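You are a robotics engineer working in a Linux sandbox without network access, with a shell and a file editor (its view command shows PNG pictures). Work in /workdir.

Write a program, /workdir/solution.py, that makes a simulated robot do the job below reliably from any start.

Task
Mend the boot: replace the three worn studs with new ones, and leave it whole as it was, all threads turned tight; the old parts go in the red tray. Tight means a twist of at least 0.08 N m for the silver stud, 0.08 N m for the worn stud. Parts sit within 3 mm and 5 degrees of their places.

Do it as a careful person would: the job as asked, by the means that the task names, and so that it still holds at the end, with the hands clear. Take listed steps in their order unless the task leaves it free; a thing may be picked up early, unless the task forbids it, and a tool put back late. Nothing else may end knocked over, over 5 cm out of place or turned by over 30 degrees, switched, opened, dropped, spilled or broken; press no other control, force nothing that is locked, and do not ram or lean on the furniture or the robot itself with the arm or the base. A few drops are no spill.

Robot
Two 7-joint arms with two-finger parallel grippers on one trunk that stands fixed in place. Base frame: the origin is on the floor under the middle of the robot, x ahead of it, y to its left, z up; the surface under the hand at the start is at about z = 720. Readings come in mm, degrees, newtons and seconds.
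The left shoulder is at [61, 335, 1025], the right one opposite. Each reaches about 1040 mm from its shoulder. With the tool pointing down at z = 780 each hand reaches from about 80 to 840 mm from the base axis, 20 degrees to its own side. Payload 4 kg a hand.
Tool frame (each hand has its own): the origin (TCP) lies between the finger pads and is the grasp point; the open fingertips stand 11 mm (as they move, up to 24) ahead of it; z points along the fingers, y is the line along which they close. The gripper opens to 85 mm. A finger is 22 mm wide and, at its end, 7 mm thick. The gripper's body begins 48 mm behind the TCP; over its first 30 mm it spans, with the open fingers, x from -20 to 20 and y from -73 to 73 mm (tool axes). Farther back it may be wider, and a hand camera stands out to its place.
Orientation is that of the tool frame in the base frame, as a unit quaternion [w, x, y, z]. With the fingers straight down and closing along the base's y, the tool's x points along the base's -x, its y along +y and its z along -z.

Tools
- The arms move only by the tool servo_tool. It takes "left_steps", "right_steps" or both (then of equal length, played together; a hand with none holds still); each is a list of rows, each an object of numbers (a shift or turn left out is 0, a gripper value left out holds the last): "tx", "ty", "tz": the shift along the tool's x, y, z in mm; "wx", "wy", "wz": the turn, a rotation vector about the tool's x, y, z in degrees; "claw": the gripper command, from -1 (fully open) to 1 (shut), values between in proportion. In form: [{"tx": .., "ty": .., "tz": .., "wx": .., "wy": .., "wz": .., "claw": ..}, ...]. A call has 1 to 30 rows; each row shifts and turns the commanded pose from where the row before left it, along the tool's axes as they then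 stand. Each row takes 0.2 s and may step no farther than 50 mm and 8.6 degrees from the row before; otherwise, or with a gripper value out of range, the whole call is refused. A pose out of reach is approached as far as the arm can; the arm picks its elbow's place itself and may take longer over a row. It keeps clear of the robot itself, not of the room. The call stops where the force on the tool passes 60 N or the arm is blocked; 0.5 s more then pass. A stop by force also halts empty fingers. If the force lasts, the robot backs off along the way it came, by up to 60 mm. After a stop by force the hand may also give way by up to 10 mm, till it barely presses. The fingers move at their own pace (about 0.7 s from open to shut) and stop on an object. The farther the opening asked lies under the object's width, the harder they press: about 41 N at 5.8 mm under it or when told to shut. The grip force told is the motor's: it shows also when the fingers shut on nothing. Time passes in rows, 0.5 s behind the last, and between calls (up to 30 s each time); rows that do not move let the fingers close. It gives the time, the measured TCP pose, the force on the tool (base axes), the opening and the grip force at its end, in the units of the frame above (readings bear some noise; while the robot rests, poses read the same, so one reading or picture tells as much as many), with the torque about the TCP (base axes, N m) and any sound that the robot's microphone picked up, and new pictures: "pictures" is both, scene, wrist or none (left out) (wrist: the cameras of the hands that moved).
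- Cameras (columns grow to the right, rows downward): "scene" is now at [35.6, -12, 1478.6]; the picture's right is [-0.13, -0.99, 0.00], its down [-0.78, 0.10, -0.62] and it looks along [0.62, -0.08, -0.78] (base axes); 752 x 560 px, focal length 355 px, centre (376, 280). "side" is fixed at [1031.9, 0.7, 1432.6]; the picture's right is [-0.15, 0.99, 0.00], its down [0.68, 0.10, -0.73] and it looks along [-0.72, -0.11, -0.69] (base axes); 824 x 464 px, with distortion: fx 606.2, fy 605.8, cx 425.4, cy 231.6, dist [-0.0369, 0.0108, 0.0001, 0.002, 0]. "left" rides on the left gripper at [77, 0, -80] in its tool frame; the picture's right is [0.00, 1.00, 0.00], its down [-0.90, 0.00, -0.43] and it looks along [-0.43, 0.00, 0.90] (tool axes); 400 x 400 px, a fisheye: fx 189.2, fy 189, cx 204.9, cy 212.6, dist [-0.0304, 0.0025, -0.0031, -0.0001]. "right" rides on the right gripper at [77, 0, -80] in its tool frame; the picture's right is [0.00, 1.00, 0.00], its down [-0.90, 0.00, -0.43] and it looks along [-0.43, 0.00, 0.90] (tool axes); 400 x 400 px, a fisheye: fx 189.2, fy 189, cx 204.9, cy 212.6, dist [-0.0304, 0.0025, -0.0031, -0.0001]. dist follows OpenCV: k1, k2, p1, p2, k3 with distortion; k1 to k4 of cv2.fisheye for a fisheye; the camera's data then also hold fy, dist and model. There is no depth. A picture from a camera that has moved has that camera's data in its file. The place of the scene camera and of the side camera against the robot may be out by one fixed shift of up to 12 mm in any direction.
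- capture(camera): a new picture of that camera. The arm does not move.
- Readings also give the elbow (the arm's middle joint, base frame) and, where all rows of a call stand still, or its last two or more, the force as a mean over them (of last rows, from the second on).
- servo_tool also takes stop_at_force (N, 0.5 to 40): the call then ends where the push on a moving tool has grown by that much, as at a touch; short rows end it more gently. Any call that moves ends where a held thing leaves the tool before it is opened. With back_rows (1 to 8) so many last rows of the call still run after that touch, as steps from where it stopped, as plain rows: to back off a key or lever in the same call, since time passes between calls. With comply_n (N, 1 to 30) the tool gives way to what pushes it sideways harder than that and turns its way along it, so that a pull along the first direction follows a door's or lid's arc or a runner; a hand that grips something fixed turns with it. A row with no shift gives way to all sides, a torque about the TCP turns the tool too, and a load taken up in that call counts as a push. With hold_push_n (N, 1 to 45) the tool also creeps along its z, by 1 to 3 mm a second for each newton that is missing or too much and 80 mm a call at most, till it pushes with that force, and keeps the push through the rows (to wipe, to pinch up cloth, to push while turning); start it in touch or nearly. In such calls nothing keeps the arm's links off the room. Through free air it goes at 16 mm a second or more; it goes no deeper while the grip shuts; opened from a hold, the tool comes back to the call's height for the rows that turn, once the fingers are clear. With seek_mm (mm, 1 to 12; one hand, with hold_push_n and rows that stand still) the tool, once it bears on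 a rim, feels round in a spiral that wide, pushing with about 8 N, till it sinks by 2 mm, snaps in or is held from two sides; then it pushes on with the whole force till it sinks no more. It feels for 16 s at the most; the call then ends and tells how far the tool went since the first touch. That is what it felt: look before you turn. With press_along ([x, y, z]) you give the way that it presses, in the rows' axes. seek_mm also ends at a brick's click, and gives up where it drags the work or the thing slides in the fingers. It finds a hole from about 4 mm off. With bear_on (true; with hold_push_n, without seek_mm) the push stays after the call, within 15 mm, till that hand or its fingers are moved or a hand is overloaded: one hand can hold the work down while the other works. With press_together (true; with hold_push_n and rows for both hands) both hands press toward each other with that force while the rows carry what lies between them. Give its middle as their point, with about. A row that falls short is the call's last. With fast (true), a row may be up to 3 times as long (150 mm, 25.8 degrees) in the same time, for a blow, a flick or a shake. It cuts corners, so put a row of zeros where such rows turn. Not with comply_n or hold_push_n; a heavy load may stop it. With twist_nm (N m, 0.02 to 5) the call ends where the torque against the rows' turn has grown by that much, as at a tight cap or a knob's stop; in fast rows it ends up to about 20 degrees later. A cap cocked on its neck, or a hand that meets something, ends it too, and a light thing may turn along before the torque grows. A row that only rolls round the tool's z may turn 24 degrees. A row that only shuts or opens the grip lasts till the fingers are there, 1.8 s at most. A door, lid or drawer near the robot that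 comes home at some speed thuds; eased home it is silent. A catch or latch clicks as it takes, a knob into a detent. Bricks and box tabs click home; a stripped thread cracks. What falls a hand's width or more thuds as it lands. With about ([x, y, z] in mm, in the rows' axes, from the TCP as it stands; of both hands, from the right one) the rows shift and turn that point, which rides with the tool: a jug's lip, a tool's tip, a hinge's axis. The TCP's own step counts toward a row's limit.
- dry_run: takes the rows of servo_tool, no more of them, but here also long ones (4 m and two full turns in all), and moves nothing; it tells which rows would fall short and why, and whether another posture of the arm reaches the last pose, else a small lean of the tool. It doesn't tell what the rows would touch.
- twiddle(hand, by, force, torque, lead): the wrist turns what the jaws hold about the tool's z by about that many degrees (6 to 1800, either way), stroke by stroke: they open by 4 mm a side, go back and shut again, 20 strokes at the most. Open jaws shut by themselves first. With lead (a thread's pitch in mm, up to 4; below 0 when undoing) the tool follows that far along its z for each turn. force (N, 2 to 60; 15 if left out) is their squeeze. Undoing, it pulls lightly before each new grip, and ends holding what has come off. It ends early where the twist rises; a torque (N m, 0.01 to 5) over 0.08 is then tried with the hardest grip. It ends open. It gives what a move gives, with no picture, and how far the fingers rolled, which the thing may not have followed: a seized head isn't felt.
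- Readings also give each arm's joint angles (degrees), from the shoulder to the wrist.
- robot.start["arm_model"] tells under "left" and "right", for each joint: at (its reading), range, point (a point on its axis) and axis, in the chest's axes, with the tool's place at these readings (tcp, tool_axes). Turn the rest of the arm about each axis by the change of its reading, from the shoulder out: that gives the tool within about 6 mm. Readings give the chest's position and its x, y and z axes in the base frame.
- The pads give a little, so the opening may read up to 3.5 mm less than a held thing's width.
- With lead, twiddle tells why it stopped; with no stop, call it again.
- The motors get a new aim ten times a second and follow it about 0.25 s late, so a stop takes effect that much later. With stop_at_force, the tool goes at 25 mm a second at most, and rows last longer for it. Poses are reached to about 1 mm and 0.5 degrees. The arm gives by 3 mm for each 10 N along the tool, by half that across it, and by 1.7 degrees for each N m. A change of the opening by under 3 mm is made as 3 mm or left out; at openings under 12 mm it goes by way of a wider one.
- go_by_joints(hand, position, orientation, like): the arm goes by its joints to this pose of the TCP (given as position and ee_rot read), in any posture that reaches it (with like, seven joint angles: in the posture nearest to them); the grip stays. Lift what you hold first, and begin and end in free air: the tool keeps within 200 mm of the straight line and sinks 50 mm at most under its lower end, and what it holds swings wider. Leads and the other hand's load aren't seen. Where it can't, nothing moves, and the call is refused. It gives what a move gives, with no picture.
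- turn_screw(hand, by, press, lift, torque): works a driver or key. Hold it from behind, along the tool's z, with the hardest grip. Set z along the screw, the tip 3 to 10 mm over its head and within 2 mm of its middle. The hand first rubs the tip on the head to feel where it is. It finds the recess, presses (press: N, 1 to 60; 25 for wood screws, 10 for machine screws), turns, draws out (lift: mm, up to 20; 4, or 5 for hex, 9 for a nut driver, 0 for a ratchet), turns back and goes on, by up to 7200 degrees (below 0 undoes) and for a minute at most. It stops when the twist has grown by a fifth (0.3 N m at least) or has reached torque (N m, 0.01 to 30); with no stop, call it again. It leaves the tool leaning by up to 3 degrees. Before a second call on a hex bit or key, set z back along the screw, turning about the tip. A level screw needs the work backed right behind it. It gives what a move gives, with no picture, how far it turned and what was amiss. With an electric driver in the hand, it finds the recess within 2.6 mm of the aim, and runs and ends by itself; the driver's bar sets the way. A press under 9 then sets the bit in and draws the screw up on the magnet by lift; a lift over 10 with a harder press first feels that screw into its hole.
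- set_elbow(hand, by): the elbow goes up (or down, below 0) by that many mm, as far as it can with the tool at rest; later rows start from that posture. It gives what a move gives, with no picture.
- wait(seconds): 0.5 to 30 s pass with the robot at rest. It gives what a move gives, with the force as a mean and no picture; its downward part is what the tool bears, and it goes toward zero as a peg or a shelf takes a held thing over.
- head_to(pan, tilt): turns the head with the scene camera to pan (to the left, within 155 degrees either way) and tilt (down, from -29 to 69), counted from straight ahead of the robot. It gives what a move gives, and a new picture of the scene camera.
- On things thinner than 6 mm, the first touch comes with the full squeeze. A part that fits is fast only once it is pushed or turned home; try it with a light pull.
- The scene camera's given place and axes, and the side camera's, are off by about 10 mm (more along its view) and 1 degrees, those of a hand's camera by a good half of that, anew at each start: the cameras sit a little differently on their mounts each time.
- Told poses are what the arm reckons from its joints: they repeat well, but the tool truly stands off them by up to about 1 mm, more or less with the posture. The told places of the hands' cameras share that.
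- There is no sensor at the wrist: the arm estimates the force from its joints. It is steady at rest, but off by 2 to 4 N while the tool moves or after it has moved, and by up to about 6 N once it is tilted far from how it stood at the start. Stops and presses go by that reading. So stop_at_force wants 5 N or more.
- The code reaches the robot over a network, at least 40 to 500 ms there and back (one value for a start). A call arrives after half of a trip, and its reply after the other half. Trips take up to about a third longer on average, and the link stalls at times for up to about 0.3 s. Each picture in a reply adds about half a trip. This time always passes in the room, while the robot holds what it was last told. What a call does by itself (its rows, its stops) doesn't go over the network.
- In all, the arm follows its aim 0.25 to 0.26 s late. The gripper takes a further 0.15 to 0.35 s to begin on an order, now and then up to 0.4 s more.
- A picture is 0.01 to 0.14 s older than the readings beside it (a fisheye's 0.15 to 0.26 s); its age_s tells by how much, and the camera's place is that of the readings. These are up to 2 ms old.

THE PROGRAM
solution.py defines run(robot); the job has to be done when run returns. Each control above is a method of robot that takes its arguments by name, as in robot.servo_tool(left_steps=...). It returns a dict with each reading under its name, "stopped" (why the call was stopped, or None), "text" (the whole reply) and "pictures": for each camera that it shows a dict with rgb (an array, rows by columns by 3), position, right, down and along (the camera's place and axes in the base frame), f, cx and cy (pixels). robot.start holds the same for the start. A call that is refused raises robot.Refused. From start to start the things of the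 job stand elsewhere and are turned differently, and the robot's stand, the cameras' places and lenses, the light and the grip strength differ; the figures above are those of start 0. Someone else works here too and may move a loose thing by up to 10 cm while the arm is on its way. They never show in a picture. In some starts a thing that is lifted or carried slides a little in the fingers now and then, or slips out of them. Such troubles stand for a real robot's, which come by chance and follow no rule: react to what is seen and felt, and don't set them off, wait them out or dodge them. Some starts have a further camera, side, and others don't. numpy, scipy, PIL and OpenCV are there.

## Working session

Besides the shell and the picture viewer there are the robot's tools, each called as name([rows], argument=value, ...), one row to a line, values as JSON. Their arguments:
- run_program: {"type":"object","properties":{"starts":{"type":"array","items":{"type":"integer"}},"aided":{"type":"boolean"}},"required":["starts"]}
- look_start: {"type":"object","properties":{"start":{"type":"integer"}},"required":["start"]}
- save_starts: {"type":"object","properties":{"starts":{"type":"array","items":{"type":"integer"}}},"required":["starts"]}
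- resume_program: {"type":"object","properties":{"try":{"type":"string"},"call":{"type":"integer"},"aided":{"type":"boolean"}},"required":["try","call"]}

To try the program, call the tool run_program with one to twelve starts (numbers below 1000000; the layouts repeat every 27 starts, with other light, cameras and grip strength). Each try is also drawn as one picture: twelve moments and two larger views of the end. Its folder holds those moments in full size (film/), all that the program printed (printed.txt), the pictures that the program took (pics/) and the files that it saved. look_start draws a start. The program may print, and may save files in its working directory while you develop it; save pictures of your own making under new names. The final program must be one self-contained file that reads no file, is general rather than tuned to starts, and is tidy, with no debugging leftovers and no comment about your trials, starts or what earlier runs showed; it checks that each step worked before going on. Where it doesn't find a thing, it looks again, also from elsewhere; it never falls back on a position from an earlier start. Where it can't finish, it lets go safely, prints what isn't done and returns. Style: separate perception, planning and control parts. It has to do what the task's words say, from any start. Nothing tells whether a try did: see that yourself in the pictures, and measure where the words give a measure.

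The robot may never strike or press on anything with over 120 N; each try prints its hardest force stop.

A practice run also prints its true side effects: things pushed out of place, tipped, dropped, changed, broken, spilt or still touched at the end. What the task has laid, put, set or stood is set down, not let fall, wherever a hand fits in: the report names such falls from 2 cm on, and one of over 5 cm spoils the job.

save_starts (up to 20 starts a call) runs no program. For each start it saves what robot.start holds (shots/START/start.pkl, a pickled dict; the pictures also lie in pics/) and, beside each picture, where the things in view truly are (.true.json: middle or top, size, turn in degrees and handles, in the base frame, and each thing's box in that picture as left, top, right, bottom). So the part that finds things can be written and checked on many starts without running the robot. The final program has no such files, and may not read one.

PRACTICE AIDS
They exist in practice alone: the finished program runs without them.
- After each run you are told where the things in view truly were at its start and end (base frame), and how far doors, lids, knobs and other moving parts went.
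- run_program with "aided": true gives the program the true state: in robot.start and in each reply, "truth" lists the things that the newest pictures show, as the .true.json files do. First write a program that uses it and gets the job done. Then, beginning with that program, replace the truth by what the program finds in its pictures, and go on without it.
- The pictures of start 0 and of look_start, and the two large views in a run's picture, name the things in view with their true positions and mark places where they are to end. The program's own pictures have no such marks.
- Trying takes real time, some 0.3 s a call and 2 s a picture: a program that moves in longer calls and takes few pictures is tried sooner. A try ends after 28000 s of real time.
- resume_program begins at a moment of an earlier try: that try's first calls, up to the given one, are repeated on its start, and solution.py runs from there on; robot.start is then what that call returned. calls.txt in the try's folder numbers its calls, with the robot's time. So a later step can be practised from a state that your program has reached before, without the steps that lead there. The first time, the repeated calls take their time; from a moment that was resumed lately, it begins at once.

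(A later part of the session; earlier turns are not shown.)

```bash
cd /workdir && for s in 196 197 202 205 207; do echo "== $s"; cat runs/050_start$s/printed.txt; ls runs/050_start$s; done; grep -n "left its socket\|will not stand" solution.py; sed -n '/^class Job/,$p' solution.py | head -420
```

```text
== 196
calls.txt
film
film.png
pics
printed.txt
solution.py
== 197
Setback: the stud slipped out of the fingers.
calls.txt
film
film.png
pics
printed.txt
solution.py
== 202
Setback: the new stud will not stand in the block.
calls.txt
film
film.png
pics
printed.txt
solution.py
== 205
Setback: the stud slipped out of the fingers.
Setback: a stud has left its socket.
Setback: the stud slipped out of the fingers.
Setback: a stud has left its socket.
calls.txt
film
film.png
pics
printed.txt
solution.py
== 207
Setback: the stud slipped out of the fingers.
Setback: the stud slipped out of the fingers.
Setback: a stud has left its socket.
Setback: the new stud is not where it was seen.
calls.txt
film
film.png
pics
printed.txt
solution.py
2090:        raise Trouble('the new stud will not stand in the block')
2188:            raise Trouble('a stud has left its socket')
class Job:
    """The steps of the job, what is left of it, and what to do after a setback."""

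    def __init__(self, robot):
        self.rig = Rig(robot)
        self.sockets = {}           # for each socket with a worn stud at first: 'worn', 'open', 'started' or 'done'
        self.strays = 0             # how many worn studs are neither in the boot nor in the tray
        self.standing = None        # where a new stud stands in the block
        self.candidates = []        # the loose new studs that the last survey may show
        self.tried = []             # the places of the studs that were gone for
        self.failed_grasps = []

    @property
    def arm(self):
        return self.rig.arm

    @property
    def bench(self):
        return self.rig.bench

    # ---- loose studs

    def take_stock(self):
        self.rig.survey()
        self.candidates = self.rig.candidates('new')
        self.bench.loose = [stud for weight, stud in self.candidates[:WORN_STUDS + 1]
                            if weight > 0.08 and stud.score > SURE]

    def next_of(self, candidates, kind):
        """Takes the likeliest stud off a list and returns its place; each vain try there counts against it."""
        if not candidates:
            raise Trouble(f'no loose {kind} stud is to be seen')
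        weights = [weight * 0.4 ** sum(apart(stud.middle, place) < 12 for place in self.tried)
                   for weight, stud in candidates]
        self.tried.append(candidates.pop(np.argmax(weights))[1].middle)
        return self.tried[-1]

    def gripped(self, stud):
        """Notes how a stud sits in the fingers that have just shut on it."""
        held = self.arm.pose.inverse() * stud.pose
        self.arm.load = Stud.at(stud.kind, held.shifted((0, -held(SHAPES[stud.kind].middle)[1], 0)))
        self.bench.forget(stud.middle)
        self.candidates = [pair for pair in self.candidates if apart(pair[1].middle, stud.middle) > 15]

    def pick(self, stud, bound_for):
        """Grips a loose stud, with the arm that has the best grasp and can take it where it is bound."""
        rig, bench = self.rig, self.bench
        arms = [arm for arm in rig.arms if arm is self.arm or arm.linkage.strain([bound_for]) < REACH + 50]
        planners = [plan_pick] + [plan_reaching_in] * (bench.into_plate(stud.middle) > -BY_THE_STAND)
        plans = [(plan[0] + 2 * (arm is not self.arm), arm, *plan[1:]) for arm in arms for planner in planners
                 if (plan := planner(arm.linkage, bench, stud, self.failed_grasps))]
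        if not plans:
            raise Trouble('there is no room to grip the stud')
        _, arm, pose, opening, way = min(plans, key=lambda plan: plan[0])
        rig.use(arm)
        self.failed_grasps.append(pose)
        rig.go(way[0], opening, stud.middle)
        with gone_in(arm, way):
            rig.still_there(stud)
            descend(arm, pose)
            take(arm, least=11)
            self.gripped(stud)
            if bench.on_sole(stud.middle):
                check_loose(arm)
        check_held(arm)
        self.failed_grasps.pop()

    def lay_on_block(self):
        """Lays the held stud on the block; returns its place there."""
        arm, held, bench = self.arm, self.arm.load, self.bench
        raiser = min(self.rig.arms, key=lambda arm: arm.linkage.strain([bench.block.p]))
        pose = plan_laying(arm.linkage, raiser.linkage, bench, held.pose)
        self.rig.hover(pose, 25)
        touch_down(arm, pose)
        check_held(arm)
        place = arm.pose(held.middle)
        let_go(arm, RAISE_OPENING)
        return place

    def raise_stud(self, stud):
        """Takes a stud that lies flat on the block and stands it in a hole; returns its place there."""
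        rig, arm, ground = self.rig, self.arm, self.bench.block.p[2]
        rig.go(raising_grasp(stud.pose, ground).shifted(25 * UP), RAISE_OPENING, stud.middle)
        stud = rig.still_there(stud)
        moved = take_lying(arm, raising_grasp(stud.pose, ground))
        self.gripped(Stud.at('new', resting('new', stud.middle, azimuth(-arm.pose.z), 90, ground).shifted(moved)))
        arm.rise(arm.pose.p[2] + 30)
        check_held(arm)
        pose, hole = plan_standing(arm.linkage, self.bench, arm.load.pose, azimuth(arm.pose.z))
        rig.go(pose.shifted(20 * UP))
        stand_in_hole(arm, pose)
        return hole + 6 * UP

    def stand_new_stud(self):
        """Brings a new stud to stand in the block."""
        rig, bench = self.rig, self.bench
        place = self.lay_on_block() if self.arm.load else self.next_of(self.candidates, 'new')
        for _ in range(6):
            rig.use(rig.nearest_arm(place, bench.block.p))
            stud = rig.examine('new', place)
            if bench.in_hole(stud):
                self.standing = stud.middle
                return
            raisers = [arm for arm in rig.arms if can_raise(arm.linkage, bench, stud)]
            if raisers:
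                rig.use(min(raisers, key=lambda arm: arm.linkage.strain([place])))
                place = self.raise_stud(stud)
            else:
                self.pick(stud, bench.block.p)
                place = self.lay_on_block()
        raise Trouble('the new stud will not stand in the block')

    def put_in_tray(self):
        rig, arm = self.rig, self.arm
        pose, opening = plan_drop(arm.linkage, self.bench, arm.load.pose, rig.look_in_tray())
        rig.hover(pose, 40)
        rig.check_tray()
        arm.move([pose.shifted(30 * UP), None])
        touch_down(arm, pose)
        check_held(arm)
        rig.check_tray()
        let_go(arm, opening)
        self.strays -= 1

    def count_strays(self):
        taken_out = sum(state != 'worn' for state in self.sockets.values())
        self.strays = max(taken_out - len(self.rig.look_in_tray()), 0)

    def clear_stray(self):
        """Takes a worn stud that is in the hand, or has got away, to the tray."""
        rig, bench = self.rig, self.bench
        if not self.arm.load:
            self.count_strays()
            if not self.strays:
                return
            place = self.next_of([pair for pair in rig.candidates('worn') if not bench.in_tray(pair[1].middle)], 'worn')
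            rig.use(rig.nearest_arm(place, bench.tray.p))
            self.pick(rig.examine('worn', place), bench.tray.p)
        self.put_in_tray()

    # ---- the sockets

    def note(self, index, state):
        """Notes a socket's new state; whatever is in a socket does not count as a loose stud."""
        self.sockets[index] = state
        self.bench.vacant = [index for index, state in self.sockets.items() if state == 'open']
        self.candidates = [pair for pair in self.candidates if not self.bench.in_socket(pair[1].middle)]

    def reach_stud(self, turning, stud, way):
        """Brings the open fingers round the stud in a socket; returns their facing."""
        facing = turning.first(stud.heading + 90, way)
        self.rig.hover(turning.grip(facing), 30, turning.OPENING, turning.foot)
        descend(self.arm, turning.grip(facing))
        return facing

    def remove_worn(self, index, turning, stud):
        unscrew(self.arm, turning, self.reach_stud(turning, stud, 1))
        self.arm.load = turning.stud_at_mouth('worn')
        self.note(index, 'open')
        self.strays += 1
        self.put_in_tray()

    def bring_new(self, index, turning):
        """Takes the stud that stands in the block and starts it in a socket; returns the fingers' facing."""
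        rig, arm, grip_height = self.rig, self.arm, 1.5
        place, self.standing = self.standing, None
        stud = rig.examine('new', place)
        if not self.bench.in_hole(stud):
            raise Trouble('the new stud no longer stands in the block')
        pose, opening = plan_lifting(arm.linkage, self.bench, stud, turning, grip_height)
        rig.go(pose.shifted(30 * UP), opening, stud.middle)
        descend(arm, pose)
        take(arm, most=FLATS + 1)
        self.gripped(stud)
        self.note(index, 'started')
        rig.hover(turning.grip(turning.high), 40)
        rig.go(turning.grip(turning.high, grip_height + PIN_LENGTH + SLIDE + 4), without=turning.foot)
        return start_thread(arm, turning, grip_height)

    def resume_new(self, turning, stud):
        """Sees to it that the new stud left in a socket sits in the thread; returns the fingers' facing."""
        arm = self.arm
        facing = self.reach_stud(turning, stud, -1)
        take(arm)
        if not comes_free(arm, turning, facing):
            return facing
        arm.load = turning.stud_at_mouth('new')
        self.rig.go(turning.grip(turning.high, SLIDE + 6), without=turning.foot)
        return start_thread(arm, turning, 2.5 - PIN_LENGTH)

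    def advance(self, index):
        """Takes the work on a socket one step on, going by what is seen there."""
        rig, bench, state = self.rig, self.bench, self.sockets[index]
        if self.arm.load or self.standing is None and state != 'started':
            self.stand_new_stud()
        places = [bench.socket(index) + 10 * UP, bench.block.p]
        if state == 'worn' and bench.tray:
            places.append(bench.tray.p)
        rig.use(rig.nearest_arm(*places))
        stud = rig.inspect_socket(index)
        turning = plan_turning(self.arm.linkage, bench, bench.socket(index))
        if stud and stud.kind == 'worn':
            self.remove_worn(index, turning, stud)
        elif stud and state == 'worn':
            raise Trouble('it is not clear what is in the socket')
        elif not stud and (state == 'worn' or self.standing is None):
            self.strays += state == 'worn'
            self.note(index, 'open')
            raise Trouble('a stud has left its socket')
        else:
            facing = self.resume_new(turning, stud) if stud else self.bring_new(index, turning)
            self.arm.load = None
            tighten(self.arm, turning, facing)
            self.arm.rise(self.arm.pose.p[2] + 35)
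            self.note(index, 'done')

    # ---- the whole

    def begin(self):
        """Finds the things, and the sockets with worn studs, the nearest first."""
        self.rig.find_bench()
        self.take_stock()
        worn = np.argsort(brownness(self.rig.views, self.bench.boot, self.rig.white))[-WORN_STUDS:].tolist()
        worn.sort(key=lambda index: self.arm.linkage.strain([self.bench.socket(index)]))
        self.sockets = dict.fromkeys(worn, 'worn')

    def review(self):
        """Looks the finished work over, and notes what is amiss."""
        self.take_stock()
        for index in np.flatnonzero(brownness(self.rig.views, self.bench.boot, self.rig.white) > BROWN).tolist():
            self.note(index, 'worn')
        self.count_strays()

    def chores(self):
        """What is left to do: 'begin', 'stray', or sockets by their index. What is in the hand comes first."""
        if not self.sockets:
            return ['begin']
        sockets = [index for index, state in self.sockets.items() if state != 'done']
        if self.arm.load:
            return ['stray'] if self.arm.load.kind == 'worn' else sockets
        return ['stray'] * bool(self.strays) + sockets

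    def recover(self, chore):
        """Gets the hand clear after a setback and looks again; with a stud in it, only every other time."""
        self.arm.back_off()
        if not self.arm.load:
            self.rig.park(self.arm)
        if chore not in ('begin', 'review') and not (self.arm.load and self.rig.attempt % 2):
            self.take_stock()

    def work(self):
        """Does chore after chore, and turns to another one where setbacks pile up."""
        steps = {'begin': self.begin, 'review': self.review, 'stray': self.clear_stray}
        setbacks, upset, reviewed = Counter(), False, False
        while self.chores() or not reviewed:
            chore = min(self.chores() or ['review'], key=lambda chore: setbacks[chore] // 3)
            if setbacks[chore] >= PATIENCE:
                break
            self.rig.attempt = setbacks[chore]
            try:
                if upset:
                    upset = False
                    self.recover(chore)
                    continue
                steps.get(chore, functools.partial(self.advance, chore))()
                reviewed = chore == 'review'
            except Exception as trouble:
                print(f'Setback: {trouble}.')
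                setbacks[chore] += 1
                upset = True

    def end(self):
        """Sets down what the hand still holds, takes both arms out of the way and tells what is not done."""
        try:
            if not self.arm.parked:
                self.arm.back_off()
            if self.arm.load:
                self.lay_on_block()
        except Exception as trouble:
            print(f'The last stud could not be set down: {trouble}.')
        for arm in self.rig.arms:
            self.rig.park(arm)
        if not self.sockets:
            print('Not done: the things were not found, so no stud is changed.')
        for index, state in self.sockets.items():
            if state != 'done':
                print(f'Not done: socket {index + 1} has no tight new stud.')
        if self.strays:
            print(f'Not done: worn studs missing from the tray: {self.strays}.')


def run(robot):
    job = Job(robot)
    job.work()
    job.end()
```

View /workdir/runs/050_start205/film.png

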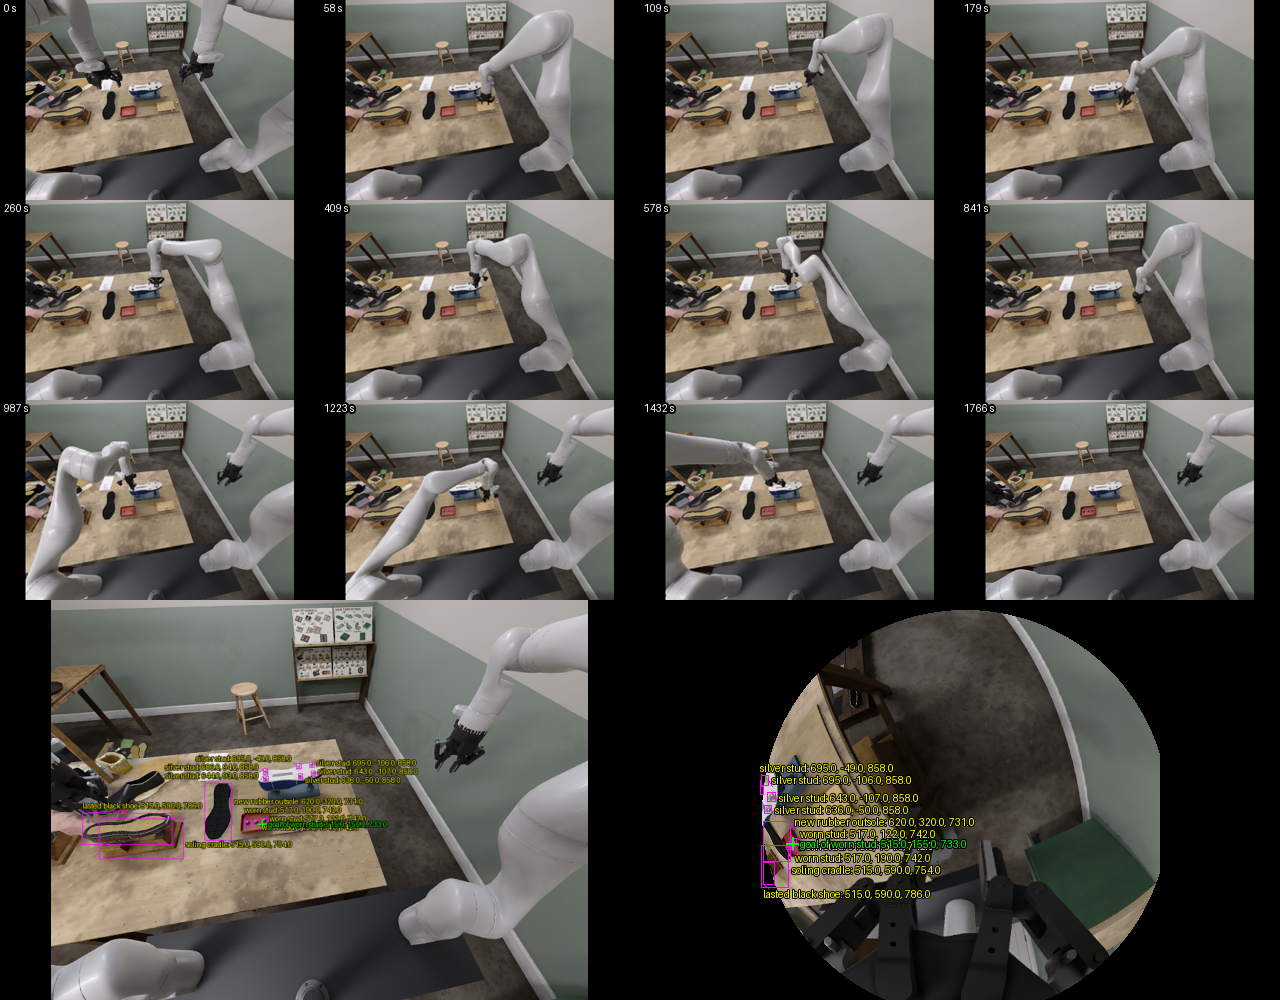

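```bash
cd /workdir && head -5 runs/050_start202/calls.txt; wc -l runs/050_start202/calls.txt; ls runs/050_start202/pics | grep -c png; cat dev/pl.py; cat dev/pm.py; python dev/pl.py 050_start202 | head -150
```

```text
1 1.3 s servo_tool
2 9.0 s go_by_joints
3 9.8 s servo_tool
4 17.7 s go_by_joints
5 21.9 s servo_tool
646 runs/050_start202/calls.txt
120
import sys,json,glob
for f in sorted(glob.glob(f'/workdir/runs/{sys.argv[1]}/pics/*.json')):
    n=f.split('/')[-1]
    if not n.startswith('000'): print(n[:3]+n[4],','.join(str(round(v)) for v in json.load(open(f))['position']),end=' | ')
print()
import sys,json,glob
from PIL import Image, ImageDraw
run=sys.argv[1]; a,b=int(sys.argv[2]),int(sys.argv[3]); size=int(sys.argv[4]) if len(sys.argv)>4 else 400
fs=[f for f in sorted(glob.glob(f'/workdir/runs/{run}/pics/*.png')) if a<=int(f.split('/')[-1][:3])<=b]
cols=1600//size; W=Image.new('RGB',(1600,size*((len(fs)+cols-1)//cols)))
for i,f in enumerate(fs):
    m=Image.open(f).convert('RGB').resize((size,size),Image.LANCZOS); ImageDraw.Draw(m).text((3,3),f.split('/')[-1][:5],fill=(255,0,255)); W.paste(m,(i%cols*size,i//cols*size))
W.save('/workdir/m1.png')
008r 580,-39,1078 | 011r 606,-44,1080 | 013r 749,138,1030 | 015r 751,-56,1030 | 018r 730,-247,1030 | 020r 480,-264,1030 | 022r 480,-68,1031 | 025r 480,125,1030 | 027r 390,117,1031 | 030r 385,-136,1030 | 033r 472,-136,906 | 035r 538,-125,906 | 038r 561,-187,906 | 040r 503,-220,906 | 049r 566,-16,878 | 051r 603,28,877 | 054r 491,33,878 | 057r 591,34,884 | 072r 526,-89,890 | 074r 559,-167,890 | 077r 555,-208,876 | 091r 558,-169,889 | 093r 525,-90,889 | 096r 556,-207,876 | 112r 559,-167,890 | 114r 526,-90,889 | 117r 554,-208,876 | 132r 558,-168,890 | 135r 525,-90,890 | 137r 554,-209,877 | 150r 559,-169,890 | 152r 525,-89,890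 | 154r 552,-209,877 | 171r 603,-41,1076 | 174r 750,138,1030 | 176r 751,-55,1030 | 178r 730,-247,1030 | 180r 481,-265,1031 | 182r 480,-68,1030 | 184r 480,124,1030 | 187r 390,117,1030 | 189r 384,-136,1031 | 192r 493,-89,891 | 194r 566,-133,892 | 196r 552,-208,876 | 211r 494,-93,889 | 214r 566,-138,889 | 216r 540,-188,893 | 237r 470,-117,887 | 240r 541,-164,887 | 242r 692,-113,992 | 244r 617,-62,991 | 281r 512,144,915 | 283r 515,264,880 | 287r 514,264,840 | 291r 618,-62,992 | 293r 692,-113,992 | 295r 541,-165,887 | 297r 470,-118,888 | 341r 556,-109,879 | 343r 584,-34,878 | 345r 489,-1,880 | 347r 560,15,864 | 358r 558,-169,888 | 361r 526,-90,888 | 363r 542,-188,893 | 391r 501,-116,886 | 393r 532,-195,886 | 395r 734,-83,992 | 397r 698,0,992 | 431r 509,148,916 | 433r 515,196,879 | 437r 514,196,840 | 440r 697,0,991 | 442r 735,-82,992 | 444r 532,-195,887 | 446r 502,-115,887 | 491r 580,-274,877 | 494r 625,-184,878 | 496r 554,-150,877 | 498r 652,-198,864 | 509r 526,-90,889 | 511r 559,-170,889 | 513r 552,-211,876 | 526r 558,-169,892 | 528r 525,-90,892 | 530r 551,-207,876 | 543r 558,-170,893 | 545r 525,-92,892 | 547r 484,-97,893 | 572r 532,-195,887 | 574r 501,-116,886 | 578l 612,14,1079 | 580l 530,-116,905 | 582l 565,-172,905 | 584l 516,-217,905 | 586l 464,-176,906 | 589l 651,41,991 | 591l 685,123,991 | 625l 508,157,916 | 627l 516,80,880 | 631l 515,80,841 | 634l 650,40,992 | 637l 685,125,992 | 639l 540,-161,886 | 641l 476,-215,886 | 684l 606,16,1080 | 686l 746,168,1030 | 688l 753,-26,1030 | 690l 737,-220,1030 | 692l 494,-231,1030 | 694l 483,-25,1030 | 696l 472,165,1030 | 699l 390,118,1030 | 701l 384,-135,1030 | 703l 507,158,916 | 
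```

```bash
cd /workdir && python dev/pm.py 050_start202 72 216 400; sed -n 60,175p runs/050_start202/calls.txt | tr '\n' ';'
```

```text
60 129.4 s capture;61 131.4 s servo_tool;62 132.4 s servo_tool;63 133.4 s servo_tool;64 134.4 s servo_tool;65 135.7 s servo_tool;66 136.9 s servo_tool;67 138.4 s servo_tool;68 139.8 s servo_tool;69 143.5 s servo_tool;70 145.2 s servo_tool;71 147.4 s servo_tool;72 147.5 s capture;73 151.5 s servo_tool;74 151.6 s capture;75 158.7 s servo_tool;76 158.8 s capture;77 160.9 s servo_tool;78 161.8 s servo_tool;79 162.8 s servo_tool;80 163.8 s servo_tool;81 164.8 s servo_tool;82 165.7 s servo_tool;83 167.1 s servo_tool;84 168.3 s servo_tool;85 169.8 s servo_tool;86 171.2 s servo_tool;87 175.0 s servo_tool;88 176.7 s servo_tool;89 178.9 s servo_tool;90 179.0 s capture;91 183.0 s servo_tool;92 183.0 s capture;93 189.6 s servo_tool;94 189.6 s capture;95 191.7 s servo_tool;96 192.7 s servo_tool;97 193.6 s servo_tool;98 194.6 s servo_tool;99 195.6 s servo_tool;100 196.6 s servo_tool;101 197.9 s servo_tool;102 199.2 s servo_tool;103 200.8 s servo_tool;104 202.1 s servo_tool;105 205.8 s servo_tool;106 207.6 s servo_tool;107 209.8 s servo_tool;108 209.9 s capture;109 213.8 s servo_tool;110 213.9 s capture;111 221.3 s servo_tool;112 221.4 s capture;113 223.4 s servo_tool;114 224.4 s servo_tool;115 225.4 s servo_tool;116 226.8 s servo_tool;117 227.9 s servo_tool;118 229.6 s servo_tool;119 230.9 s servo_tool;120 234.8 s servo_tool;121 236.6 s servo_tool;122 238.8 s servo_tool;123 238.9 s capture;124 242.8 s servo_tool;125 242.9 s capture;126 250.2 s servo_tool;127 250.3 s capture;128 252.4 s servo_tool;129 253.3 s servo_tool;130 254.3 s servo_tool;131 255.3 s servo_tool;132 256.7 s servo_tool;133 257.8 s servo_tool;134 259.3 s servo_tool;135 260.7 s servo_tool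;136 264.4 s servo_tool;137 266.3 s servo_tool;138 268.3 s servo_tool;139 270.1 s servo_tool;140 274.6 s go_by_joints;141 279.1 s servo_tool;142 279.2 s capture;143 281.6 s servo_tool;144 281.7 s capture;145 283.8 s servo_tool;146 283.9 s capture;147 286.1 s servo_tool;148 286.2 s capture;149 288.7 s servo_tool;150 288.8 s capture;151 290.9 s servo_tool;152 291.0 s capture;153 293.1 s servo_tool;154 293.2 s capture;155 298.2 s servo_tool;156 298.3 s capture;157 300.9 s servo_tool;158 300.9 s capture;159 314.9 s servo_tool;160 314.9 s capture;161 318.9 s servo_tool;162 319.0 s capture;163 324.2 s servo_tool;164 324.3 s capture;165 326.4 s servo_tool;166 327.4 s servo_tool;167 328.4 s servo_tool;168 329.4 s servo_tool;169 330.3 s servo_tool;170 331.3 s servo_tool;171 332.7 s servo_tool;172 333.8 s servo_tool;173 340.6 s servo_tool;174 341.9 s servo_tool;175 345.5 s servo_tool;
```

View /workdir/m1.png

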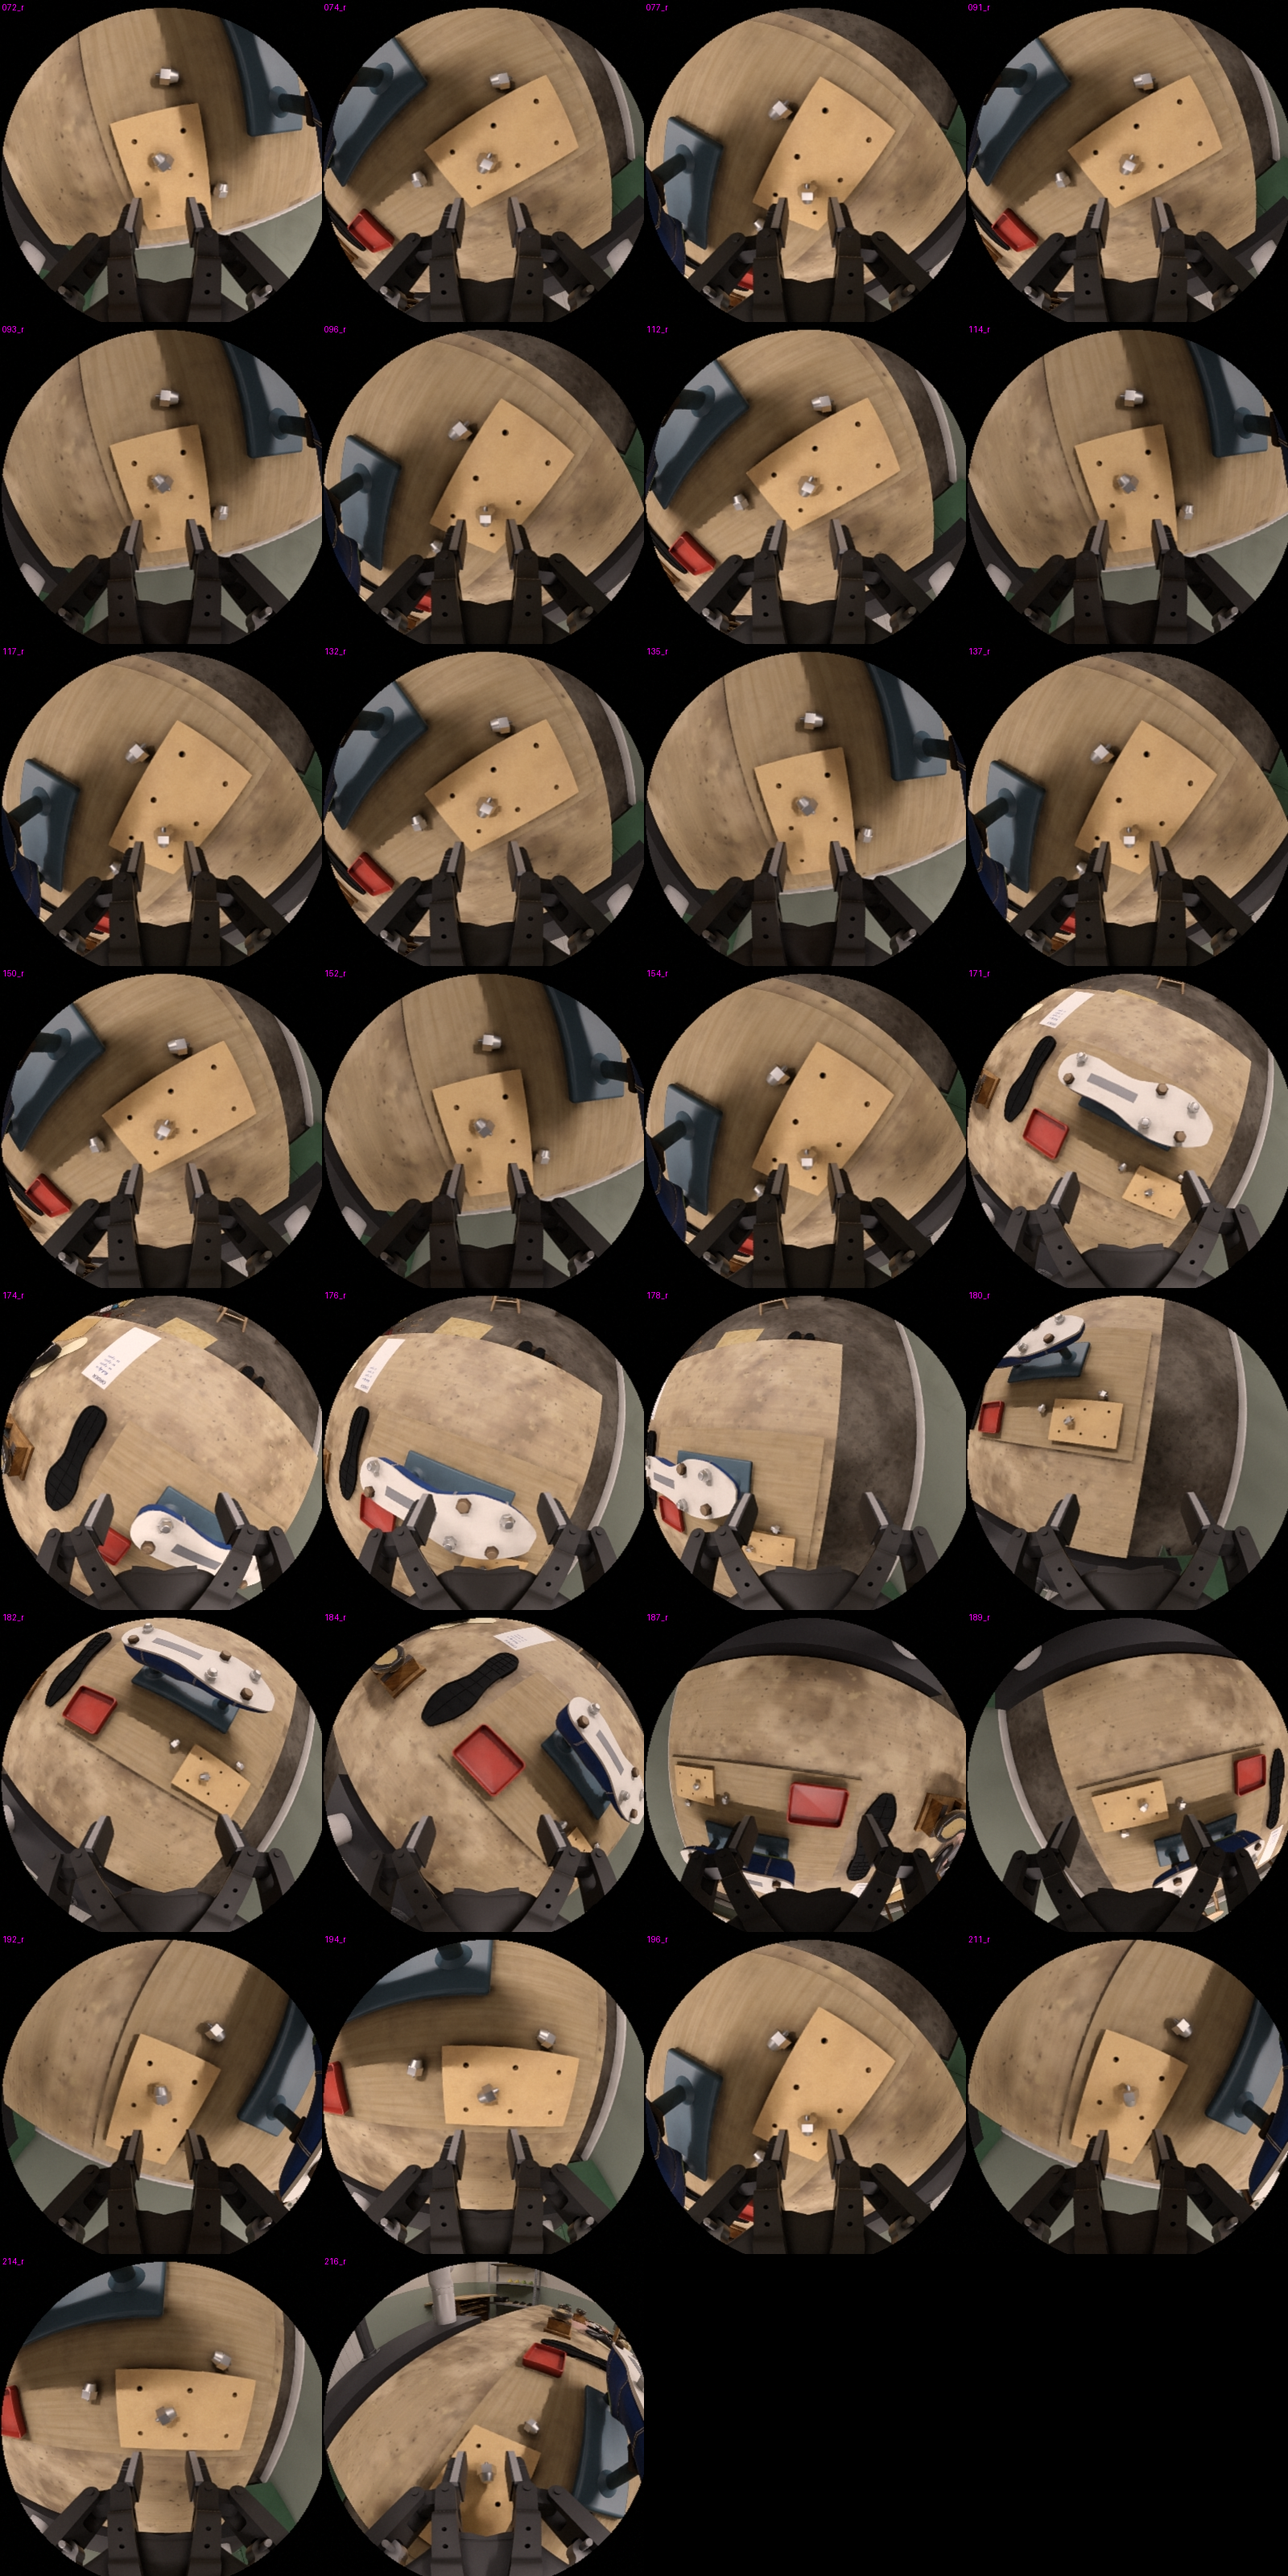

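```bash
cd /workdir && ls dev; sed -n '/^def raising_grasp/,/^def plan_lifting/p' solution.py; sed -n '/^def plan_laying/,/^def /p' solution.py; sed -n '/    def examine/,/    def inspect_socket/p' solution.py; sed -n '/^def resting/,/^def /p' solution.py
```

```text
audit.py
base.py
cal0.py
cam.py
carve.npz
d16.py
d20.py
data.py
ds
ds.py
e1.py
e2.py
e3.py
e4.py
e5.py
e6.py
e7.py
ed.py
f0.txt
f1.txt
foot_data.py
frompics.py
hook_data.py
hook_data2.py
hook_data3.py
hook_drop.py
hook_foot.py
hook_log.py
hook_side.py
hook_sq.py
hook_sq2.py
hook_sq3.py
hook_sq4.py
hook_sq5.py
hook_sq6.py
hook_stand3.py
hook_trace.py
l0.txt
l1.txt
land.pkl
lib.py
mk_ds.py
mk_land.py
mk_tray.py
mont.py
names.py
pl.py
pm.py
rep.py
sole.pkl
sole_far.pkl
synth.py
t130.py
t130b.py
t159.py
t169.py
t169b.py
t172.py
t176.py
t176b.py
t179.py
t19.py
t_boot0.py
t_c2.py
t_c3.py
t_c4.py
t_cal.py
t_carve.py
t_carve2.py
t_ch2.py
t_change.py
t_chroma.py
t_collar.py
t_creep.py
t_ct.py
t_f22.py
t_find.py
t_foot.py
t_kind.py
t_kind2.py
t_land.py
t_left.py
t_low.py
t_miss.py
t_near.py
t_near2.py
t_new.py
t_onplate.py
t_onplate2.py
t_pick.py
t_plate.py
t_roll.py
t_rust.py
t_search.py
t_seat.py
t_seat2.py
t_shut.py
t_side.py
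t_sink.py
t_sock.py
t_sock2.py
t_sole.py
t_sole2.py
t_sole3.py
t_sole4.py
t_sole5.py
t_sole6.py
t_sole7.py
t_stud.py
t_tray.py
t_tray2.py
t_tray3.py
tray.pkl
x_reach.py
def raising_grasp(stud_pose, ground):
    """The leaning grasp on a stud that lies flat: the fingertips take the hexagon and leave the pin free."""
    facing = azimuth(stud_pose.z) + 180
    reach = 2 * PAD_HALF * math.cos(math.radians(RAISE_LEAN)) - 1.4
    low_corner = at_height(stud_pose.p - reach * level(facing), ground + 0.8)
    return tool_with(low_corner, (-PAD_HALF, 0, FINGERTIP), pointing(facing, RAISE_LEAN))


def raising_cost(linkage, room, stud_pose, ground):
    """How awkward the leaning grasp is for the arm; infinite where it cannot be made."""
    pose = raising_grasp(stud_pose, ground)
    twist, bend, _ = linkage.wrist_angles(pose)
    if not linkage.reaches(pose):
        return np.inf
    spare = linkage.clearance(room, [pose, pose.shifted(30 * UP)], RAISE_OPENING, ground + 1)
    if spare < 10:
        return np.inf
    return (max(linkage.stretch(pose) - 660, 0) / 40 + max(abs(twist) - 95, 0) / 20 + max(abs(bend - 75) - 20, 0) / 15
            + max(60 - spare, 0) / 25)


def can_raise(linkage, bench, stud):
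    return (all(bench.on_block(stud.middle + end * stud.pose.z) for end in (-16, 16)) and abs(stud.tilt - 90) < 10
            and raising_cost(linkage, Room(bench, stud.middle), stud.pose, bench.block.p[2]) < 4)


def plan_laying(linkage, raiser, bench, held):
    """The pose that lays a held new stud on the block, turned so that the arm `raiser` can raise it."""
    room, axis, ground, kind = Room(bench), held.z, bench.block.p[2], 'new'
    lean = np.clip(level_lean(axis), -30, 45) if abs(axis[1]) < 0.7 else 0
    options = []
    for spot, heading in itertools.product((-25, 25), range(0, 360, 10)):
        place = bench.block((spot, 0))
        awkward = [raising_cost(raiser, room, resting(kind, place, heading + slack, 90, ground), ground)
                   for slack in (-12, 12)]
        R = pointing(heading - azimuth(pointing(0, lean) @ axis), lean)
        pose = linkage.within_reach(tool_with(place + 12 * UP, held(SHAPES[kind].middle), R), place + 12 * UP)
        lowest = min(lowest_tip(pose, RAISE_OPENING), (pose * held)(SHAPES[kind].edges[0])[:, 2].min())
        cost = min(max(awkward), 20) + (spot > 0) + abs(linkage.roll(pose)) / 400 + angle_between(pose.z, R[:, 2]) / 4
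        options.append((cost, pose.shifted((ground - lowest) * UP), RAISE_OPENING))
    best = cheapest(linkage, room, options, ground, 20)
    if best is None:
        raise Trouble('there is no room on the block')
    return best[1]


def plan_standing(linkage, bench, held, facing):
    """The pose that has a held stud upright with its pin's end at the mouth of a hole: (pose, hole)."""
    lean = azimuth((-held.z[2], held.z[0]))
    options = []
    for hole, turn in itertools.product(bench.block(HOLES), (0, -30, 30, -60, 60)):
        pose = tool_with(hole, held((0, 0, -PIN_LENGTH)), pointing(facing + turn, lean))
        cost = abs(turn) / 60 + apart(hole, bench.block((-25, 0))) / 40 + apart(hole, linkage.shoulder) / 100
        options.append((cost, pose, RAISE_OPENING, hole))
    best = cheapest(linkage, Room(bench), options, bench.block.p[2], 20)
    if best is None:
        raise Trouble("there is no room at the block's holes")
    return best[1], best[3]


def plan_drop(linkage, bench, held, taken):
    """The pose that sets a held worn stud on the tray's floor, away from the places taken: (pose, opening)."""
    tray, floor, shape, opening = bench.tray, bench.tray.p[2] + TRAY_FLOOR, SHAPES['worn'], 26
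    options = []
    for x, y in itertools.product((-34, -17, 0, 17, 34), (-18, -9, 0, 9, 18)):
        place = tray((x, y))
        nearest = min([50] + [apart(place, other) for other in taken])
        for turn, lean in itertools.product(range(0, 360, 30), (0, 15, 30)) if nearest > 24 else ():
            pose = tool_with(place, held(shape.middle), pointing(tray.yaw + turn, lean))
            lowest = min(lowest_tip(pose, opening), (pose * held)(shape.edges[0])[:, 2].min())
            cost = (50 - nearest) / 10 + lean / 10 - math.hypot(x, y) / 30 + abs(linkage.roll(pose)) / 400
            options.append((cost, pose.shifted((floor - lowest) * UP), opening))
    best = cheapest(linkage, Room(bench), options, floor)
    if best is None:
        raise Trouble('there is no room for the hand in the tray')
    return best[1:]


@dataclass
class Turning:
    """How a hand turns the upright stud whose axis goes through `foot`.

    The hand keeps its lean, faces between `low` and `high`, and has the stud at `offset` along the tool's x.
    """
    foot: np.ndarray
    lean: float
    offset: float
    low: float = 0.0
    high: float = 0.0
    OPENING = 25.0

    def grip(self, facing, height=2.0):
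        """The grasp with the fingertips `height` above the foot."""
        rise = height + (self.offset + PAD_HALF) * math.sin(math.radians(self.lean))
        return tool_with(self.foot + rise * UP, (self.offset, 0, FINGERTIP), pointing(facing, self.lean))

    def arc(self, start, end, height=2.0):
        count = max(1, math.ceil(abs(end - start) / (8 if self.lean else 12) - 1e-6))
        return [self.grip(facing, height) for facing in np.linspace(start, end, count + 1)[1:]]

    def stud_at_mouth(self, kind):
        """In tool axes, the stud that is gripped at the sole while it stands at the mouth of its thread."""
        return Stud.at(kind, self.grip(0).inverse() * Pose.flat(*self.foot + (PIN_LENGTH - 0.5) * UP, 90))

    def first(self, flats, way):
        """The facing at which a stroke starts, lined up with flats that are gripped at the facing `flats`."""
        return self.low + (flats - self.low + 1e-6) % 60 if way > 0 else self.high - (self.high - flats + 1e-6) % 60


def plan_turning(linkage, bench, foot):
    """The most upright way to turn the stud at `foot` in long enough strokes."""
    room, outward = Room(bench, foot), linkage.outward(foot)
    for lean, needed in ((0, 120), (12, 90), (20, 60), (28, 60), (28, 30)):
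        turning = Turning(foot, lean, -4.0 if lean else 0.0)

        def free(turn):
            poses = [turning.grip(outward + side * turn, 10) for side in (-1, 1)]
            return (all(map(linkage.reaches, poses))
                    and linkage.clearance(room, poses, turning.OPENING, foot[2] + 20) > 5)

        half = 30 * len(list(itertools.takewhile(free, range(30, 151, 30))))
        if half >= needed:
            return replace(turning, low=outward - half, high=outward + half)
    raise Trouble('the socket is out of reach')


def plan_lifting(linkage, bench, stud, turning, height):
def plan_laying(linkage, raiser, bench, held):
    """The pose that lays a held new stud on the block, turned so that the arm `raiser` can raise it."""
    room, axis, ground, kind = Room(bench), held.z, bench.block.p[2], 'new'
    lean = np.clip(level_lean(axis), -30, 45) if abs(axis[1]) < 0.7 else 0
    options = []
    for spot, heading in itertools.product((-25, 25), range(0, 360, 10)):
        place = bench.block((spot, 0))
        awkward = [raising_cost(raiser, room, resting(kind, place, heading + slack, 90, ground), ground)
                   for slack in (-12, 12)]
        R = pointing(heading - azimuth(pointing(0, lean) @ axis), lean)
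        pose = linkage.within_reach(tool_with(place + 12 * UP, held(SHAPES[kind].middle), R), place + 12 * UP)
        lowest = min(lowest_tip(pose, RAISE_OPENING), (pose * held)(SHAPES[kind].edges[0])[:, 2].min())
        cost = min(max(awkward), 20) + (spot > 0) + abs(linkage.roll(pose)) / 400 + angle_between(pose.z, R[:, 2]) / 4
        options.append((cost, pose.shifted((ground - lowest) * UP), RAISE_OPENING))
    best = cheapest(linkage, room, options, ground, 20)
    if best is None:
        raise Trouble('there is no room on the block')
    return best[1]


def plan_standing(linkage, bench, held, facing):
    def examine(self, kind, place):
        """The loose stud at a place, seen from near by."""
        bench = self.bench
        views = self.look_round(place, (-55, 55) if bench.on_block(place) else (-100, 0, 100),
                                offsets=SLANTED if bench.into_plate(place) > -BY_THE_STAND else STEEP)
        if bench.on_block(place):
            bench.block = fit_block(views, bench.block, self.arm.mount)[0]
        stud = fit_loose_stud(views, kind, place, bench)
        bench.forget(place)
        if (stud.score < SURE or kind_by_colour(views, stud, self.arm.white) != kind
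                or bench.in_socket(stud.middle) or bare_socket(views, bench, stud.middle)):
            raise Trouble(f'the {kind} stud is not where it was seen')
        bench.loose.append(stud)
        return stud

    def still_there(self, stud):
        """The stud as the hand sees it from where it hovers."""
        now = StudFit([self.arm.look()], stud.kind, stud.middle, self.bench).follow(stud)
        if now.score < 0.55 * stud.score or apart(now.middle, stud.middle) > 3.5:
            raise Trouble('the stud is no longer where it was')
        return now

    def look_in_tray(self):
        """Notes anew where the tray stands, and returns the places of what lies in it."""
        bench = self.bench
        if bench.tray is None:
            raise Trouble('the red tray is not to be seen')
        view, = self.look_round(bench.tray.p + TRAY_RIM * UP, (0,), nearest=85, offsets=((85, 0), (110, 0)))
        tray = find_tray([view], bench)
        taken = tray and tray_contents(view, tray)
        if taken is None:
            raise Trouble('the tray is no longer where it was')
        bench.tray = tray
        bench.loose = [stud for stud in bench.loose if not bench.in_tray(stud.middle)]
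        bench.loose += [Stud('worn', place) for place in taken]
        return taken

    def check_tray(self):
        if tray_contents(self.arm.look(), self.bench.tray) is None:
            raise Trouble('the tray is no longer where it was')

    def inspect_socket(self, index):
def resting(kind, place, heading, tilt, ground, sunk=False):
    """The pose of a stud with its middle over a place, resting on the ground or sunk into a hole in it."""
    shape = SHAPES[kind]
    R = spin(heading * UP) @ spin([0, tilt, 0])
    lowest = 0 if sunk else (shape.edges[0] @ R[2]).min()
    return Pose(at_height(place[:2] - (R @ shape.middle)[:2], ground - lowest), R)


class StudFit:
    """Fits the pose of a stud near a place to pictures. It rests on the height `ground`, or is sunk in a hole there."""
    RESTING_TILTS = (91, 111, 35, 0, 180)

    def __init__(self, views, kind, place, bench, ground=None, sunk=False):
        self.kind, self.place, self.sunk = kind, place, sunk
        self.ground = bench.height_at(place) if ground is None else ground
        self.evidence = [Evidence(view, kind, place, bench) for view in views]

    def search(self, reach=7.5):
        """The stud that best explains the pictures, of all the ways it may rest."""
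        shifts = at_height(grid(*[np.arange(-reach, reach + 0.1, 1.5)] * 2), 0).reshape(-1, 3)
        guesses = []
        for tilt in (0,) if self.sunk else self.RESTING_TILTS:
            for heading in range(0, 60 if tilt % 180 == 0 else 360, 15):
                pose = resting(self.kind, self.place, heading, tilt, self.ground, self.sunk)
                scores = sum(evidence.score(pose, shifts) for evidence in self.evidence)
                guesses.append((scores.max(), *(self.place + shifts[scores.argmax()])[:2], heading, tilt))
        return max((self.polish(*guess[1:]) for guess in sorted(guesses)[-3:]), key=lambda stud: stud.score)

    def follow(self, stud):
        """The stud as it lies now, given that it has kept its tilt and has hardly moved."""
        return self.polish(*stud.middle[:2], stud.heading, stud.tilt, keep_tilt=True)

    def polish(self, x, y, heading, tilt, keep_tilt=False):
        def pose_of(values):
            dx, dy, turn, tip, lift = np.r_[values, 0, 0][:5]
            return resting(self.kind, np.array([x + dx, y + dy]), heading + 6 * turn, tilt + 6 * tip,
                           self.ground + lift, self.sunk)

        def cost(values):
            pose = pose_of(values)
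            straying = 0.02 * (values[3:] ** 2).sum() + max(length(values[:2]) - 4, 0)
            return straying - np.mean([evidence.score(pose)[0] for evidence in self.evidence])

        count = 3 if keep_tilt or tilt % 180 == 0 else 5
        simplex = np.vstack([np.zeros(count), np.eye(count)]) - 0.15
        options = dict(initial_simplex=simplex, xatol=0.08, fatol=0.002)
        best = minimize(cost, simplex[0], method='Nelder-Mead', options=options)
        return Stud.at(self.kind, pose_of(best.x), -best.fun)


def fit_loose_stud(views, kind, place, bench):
```

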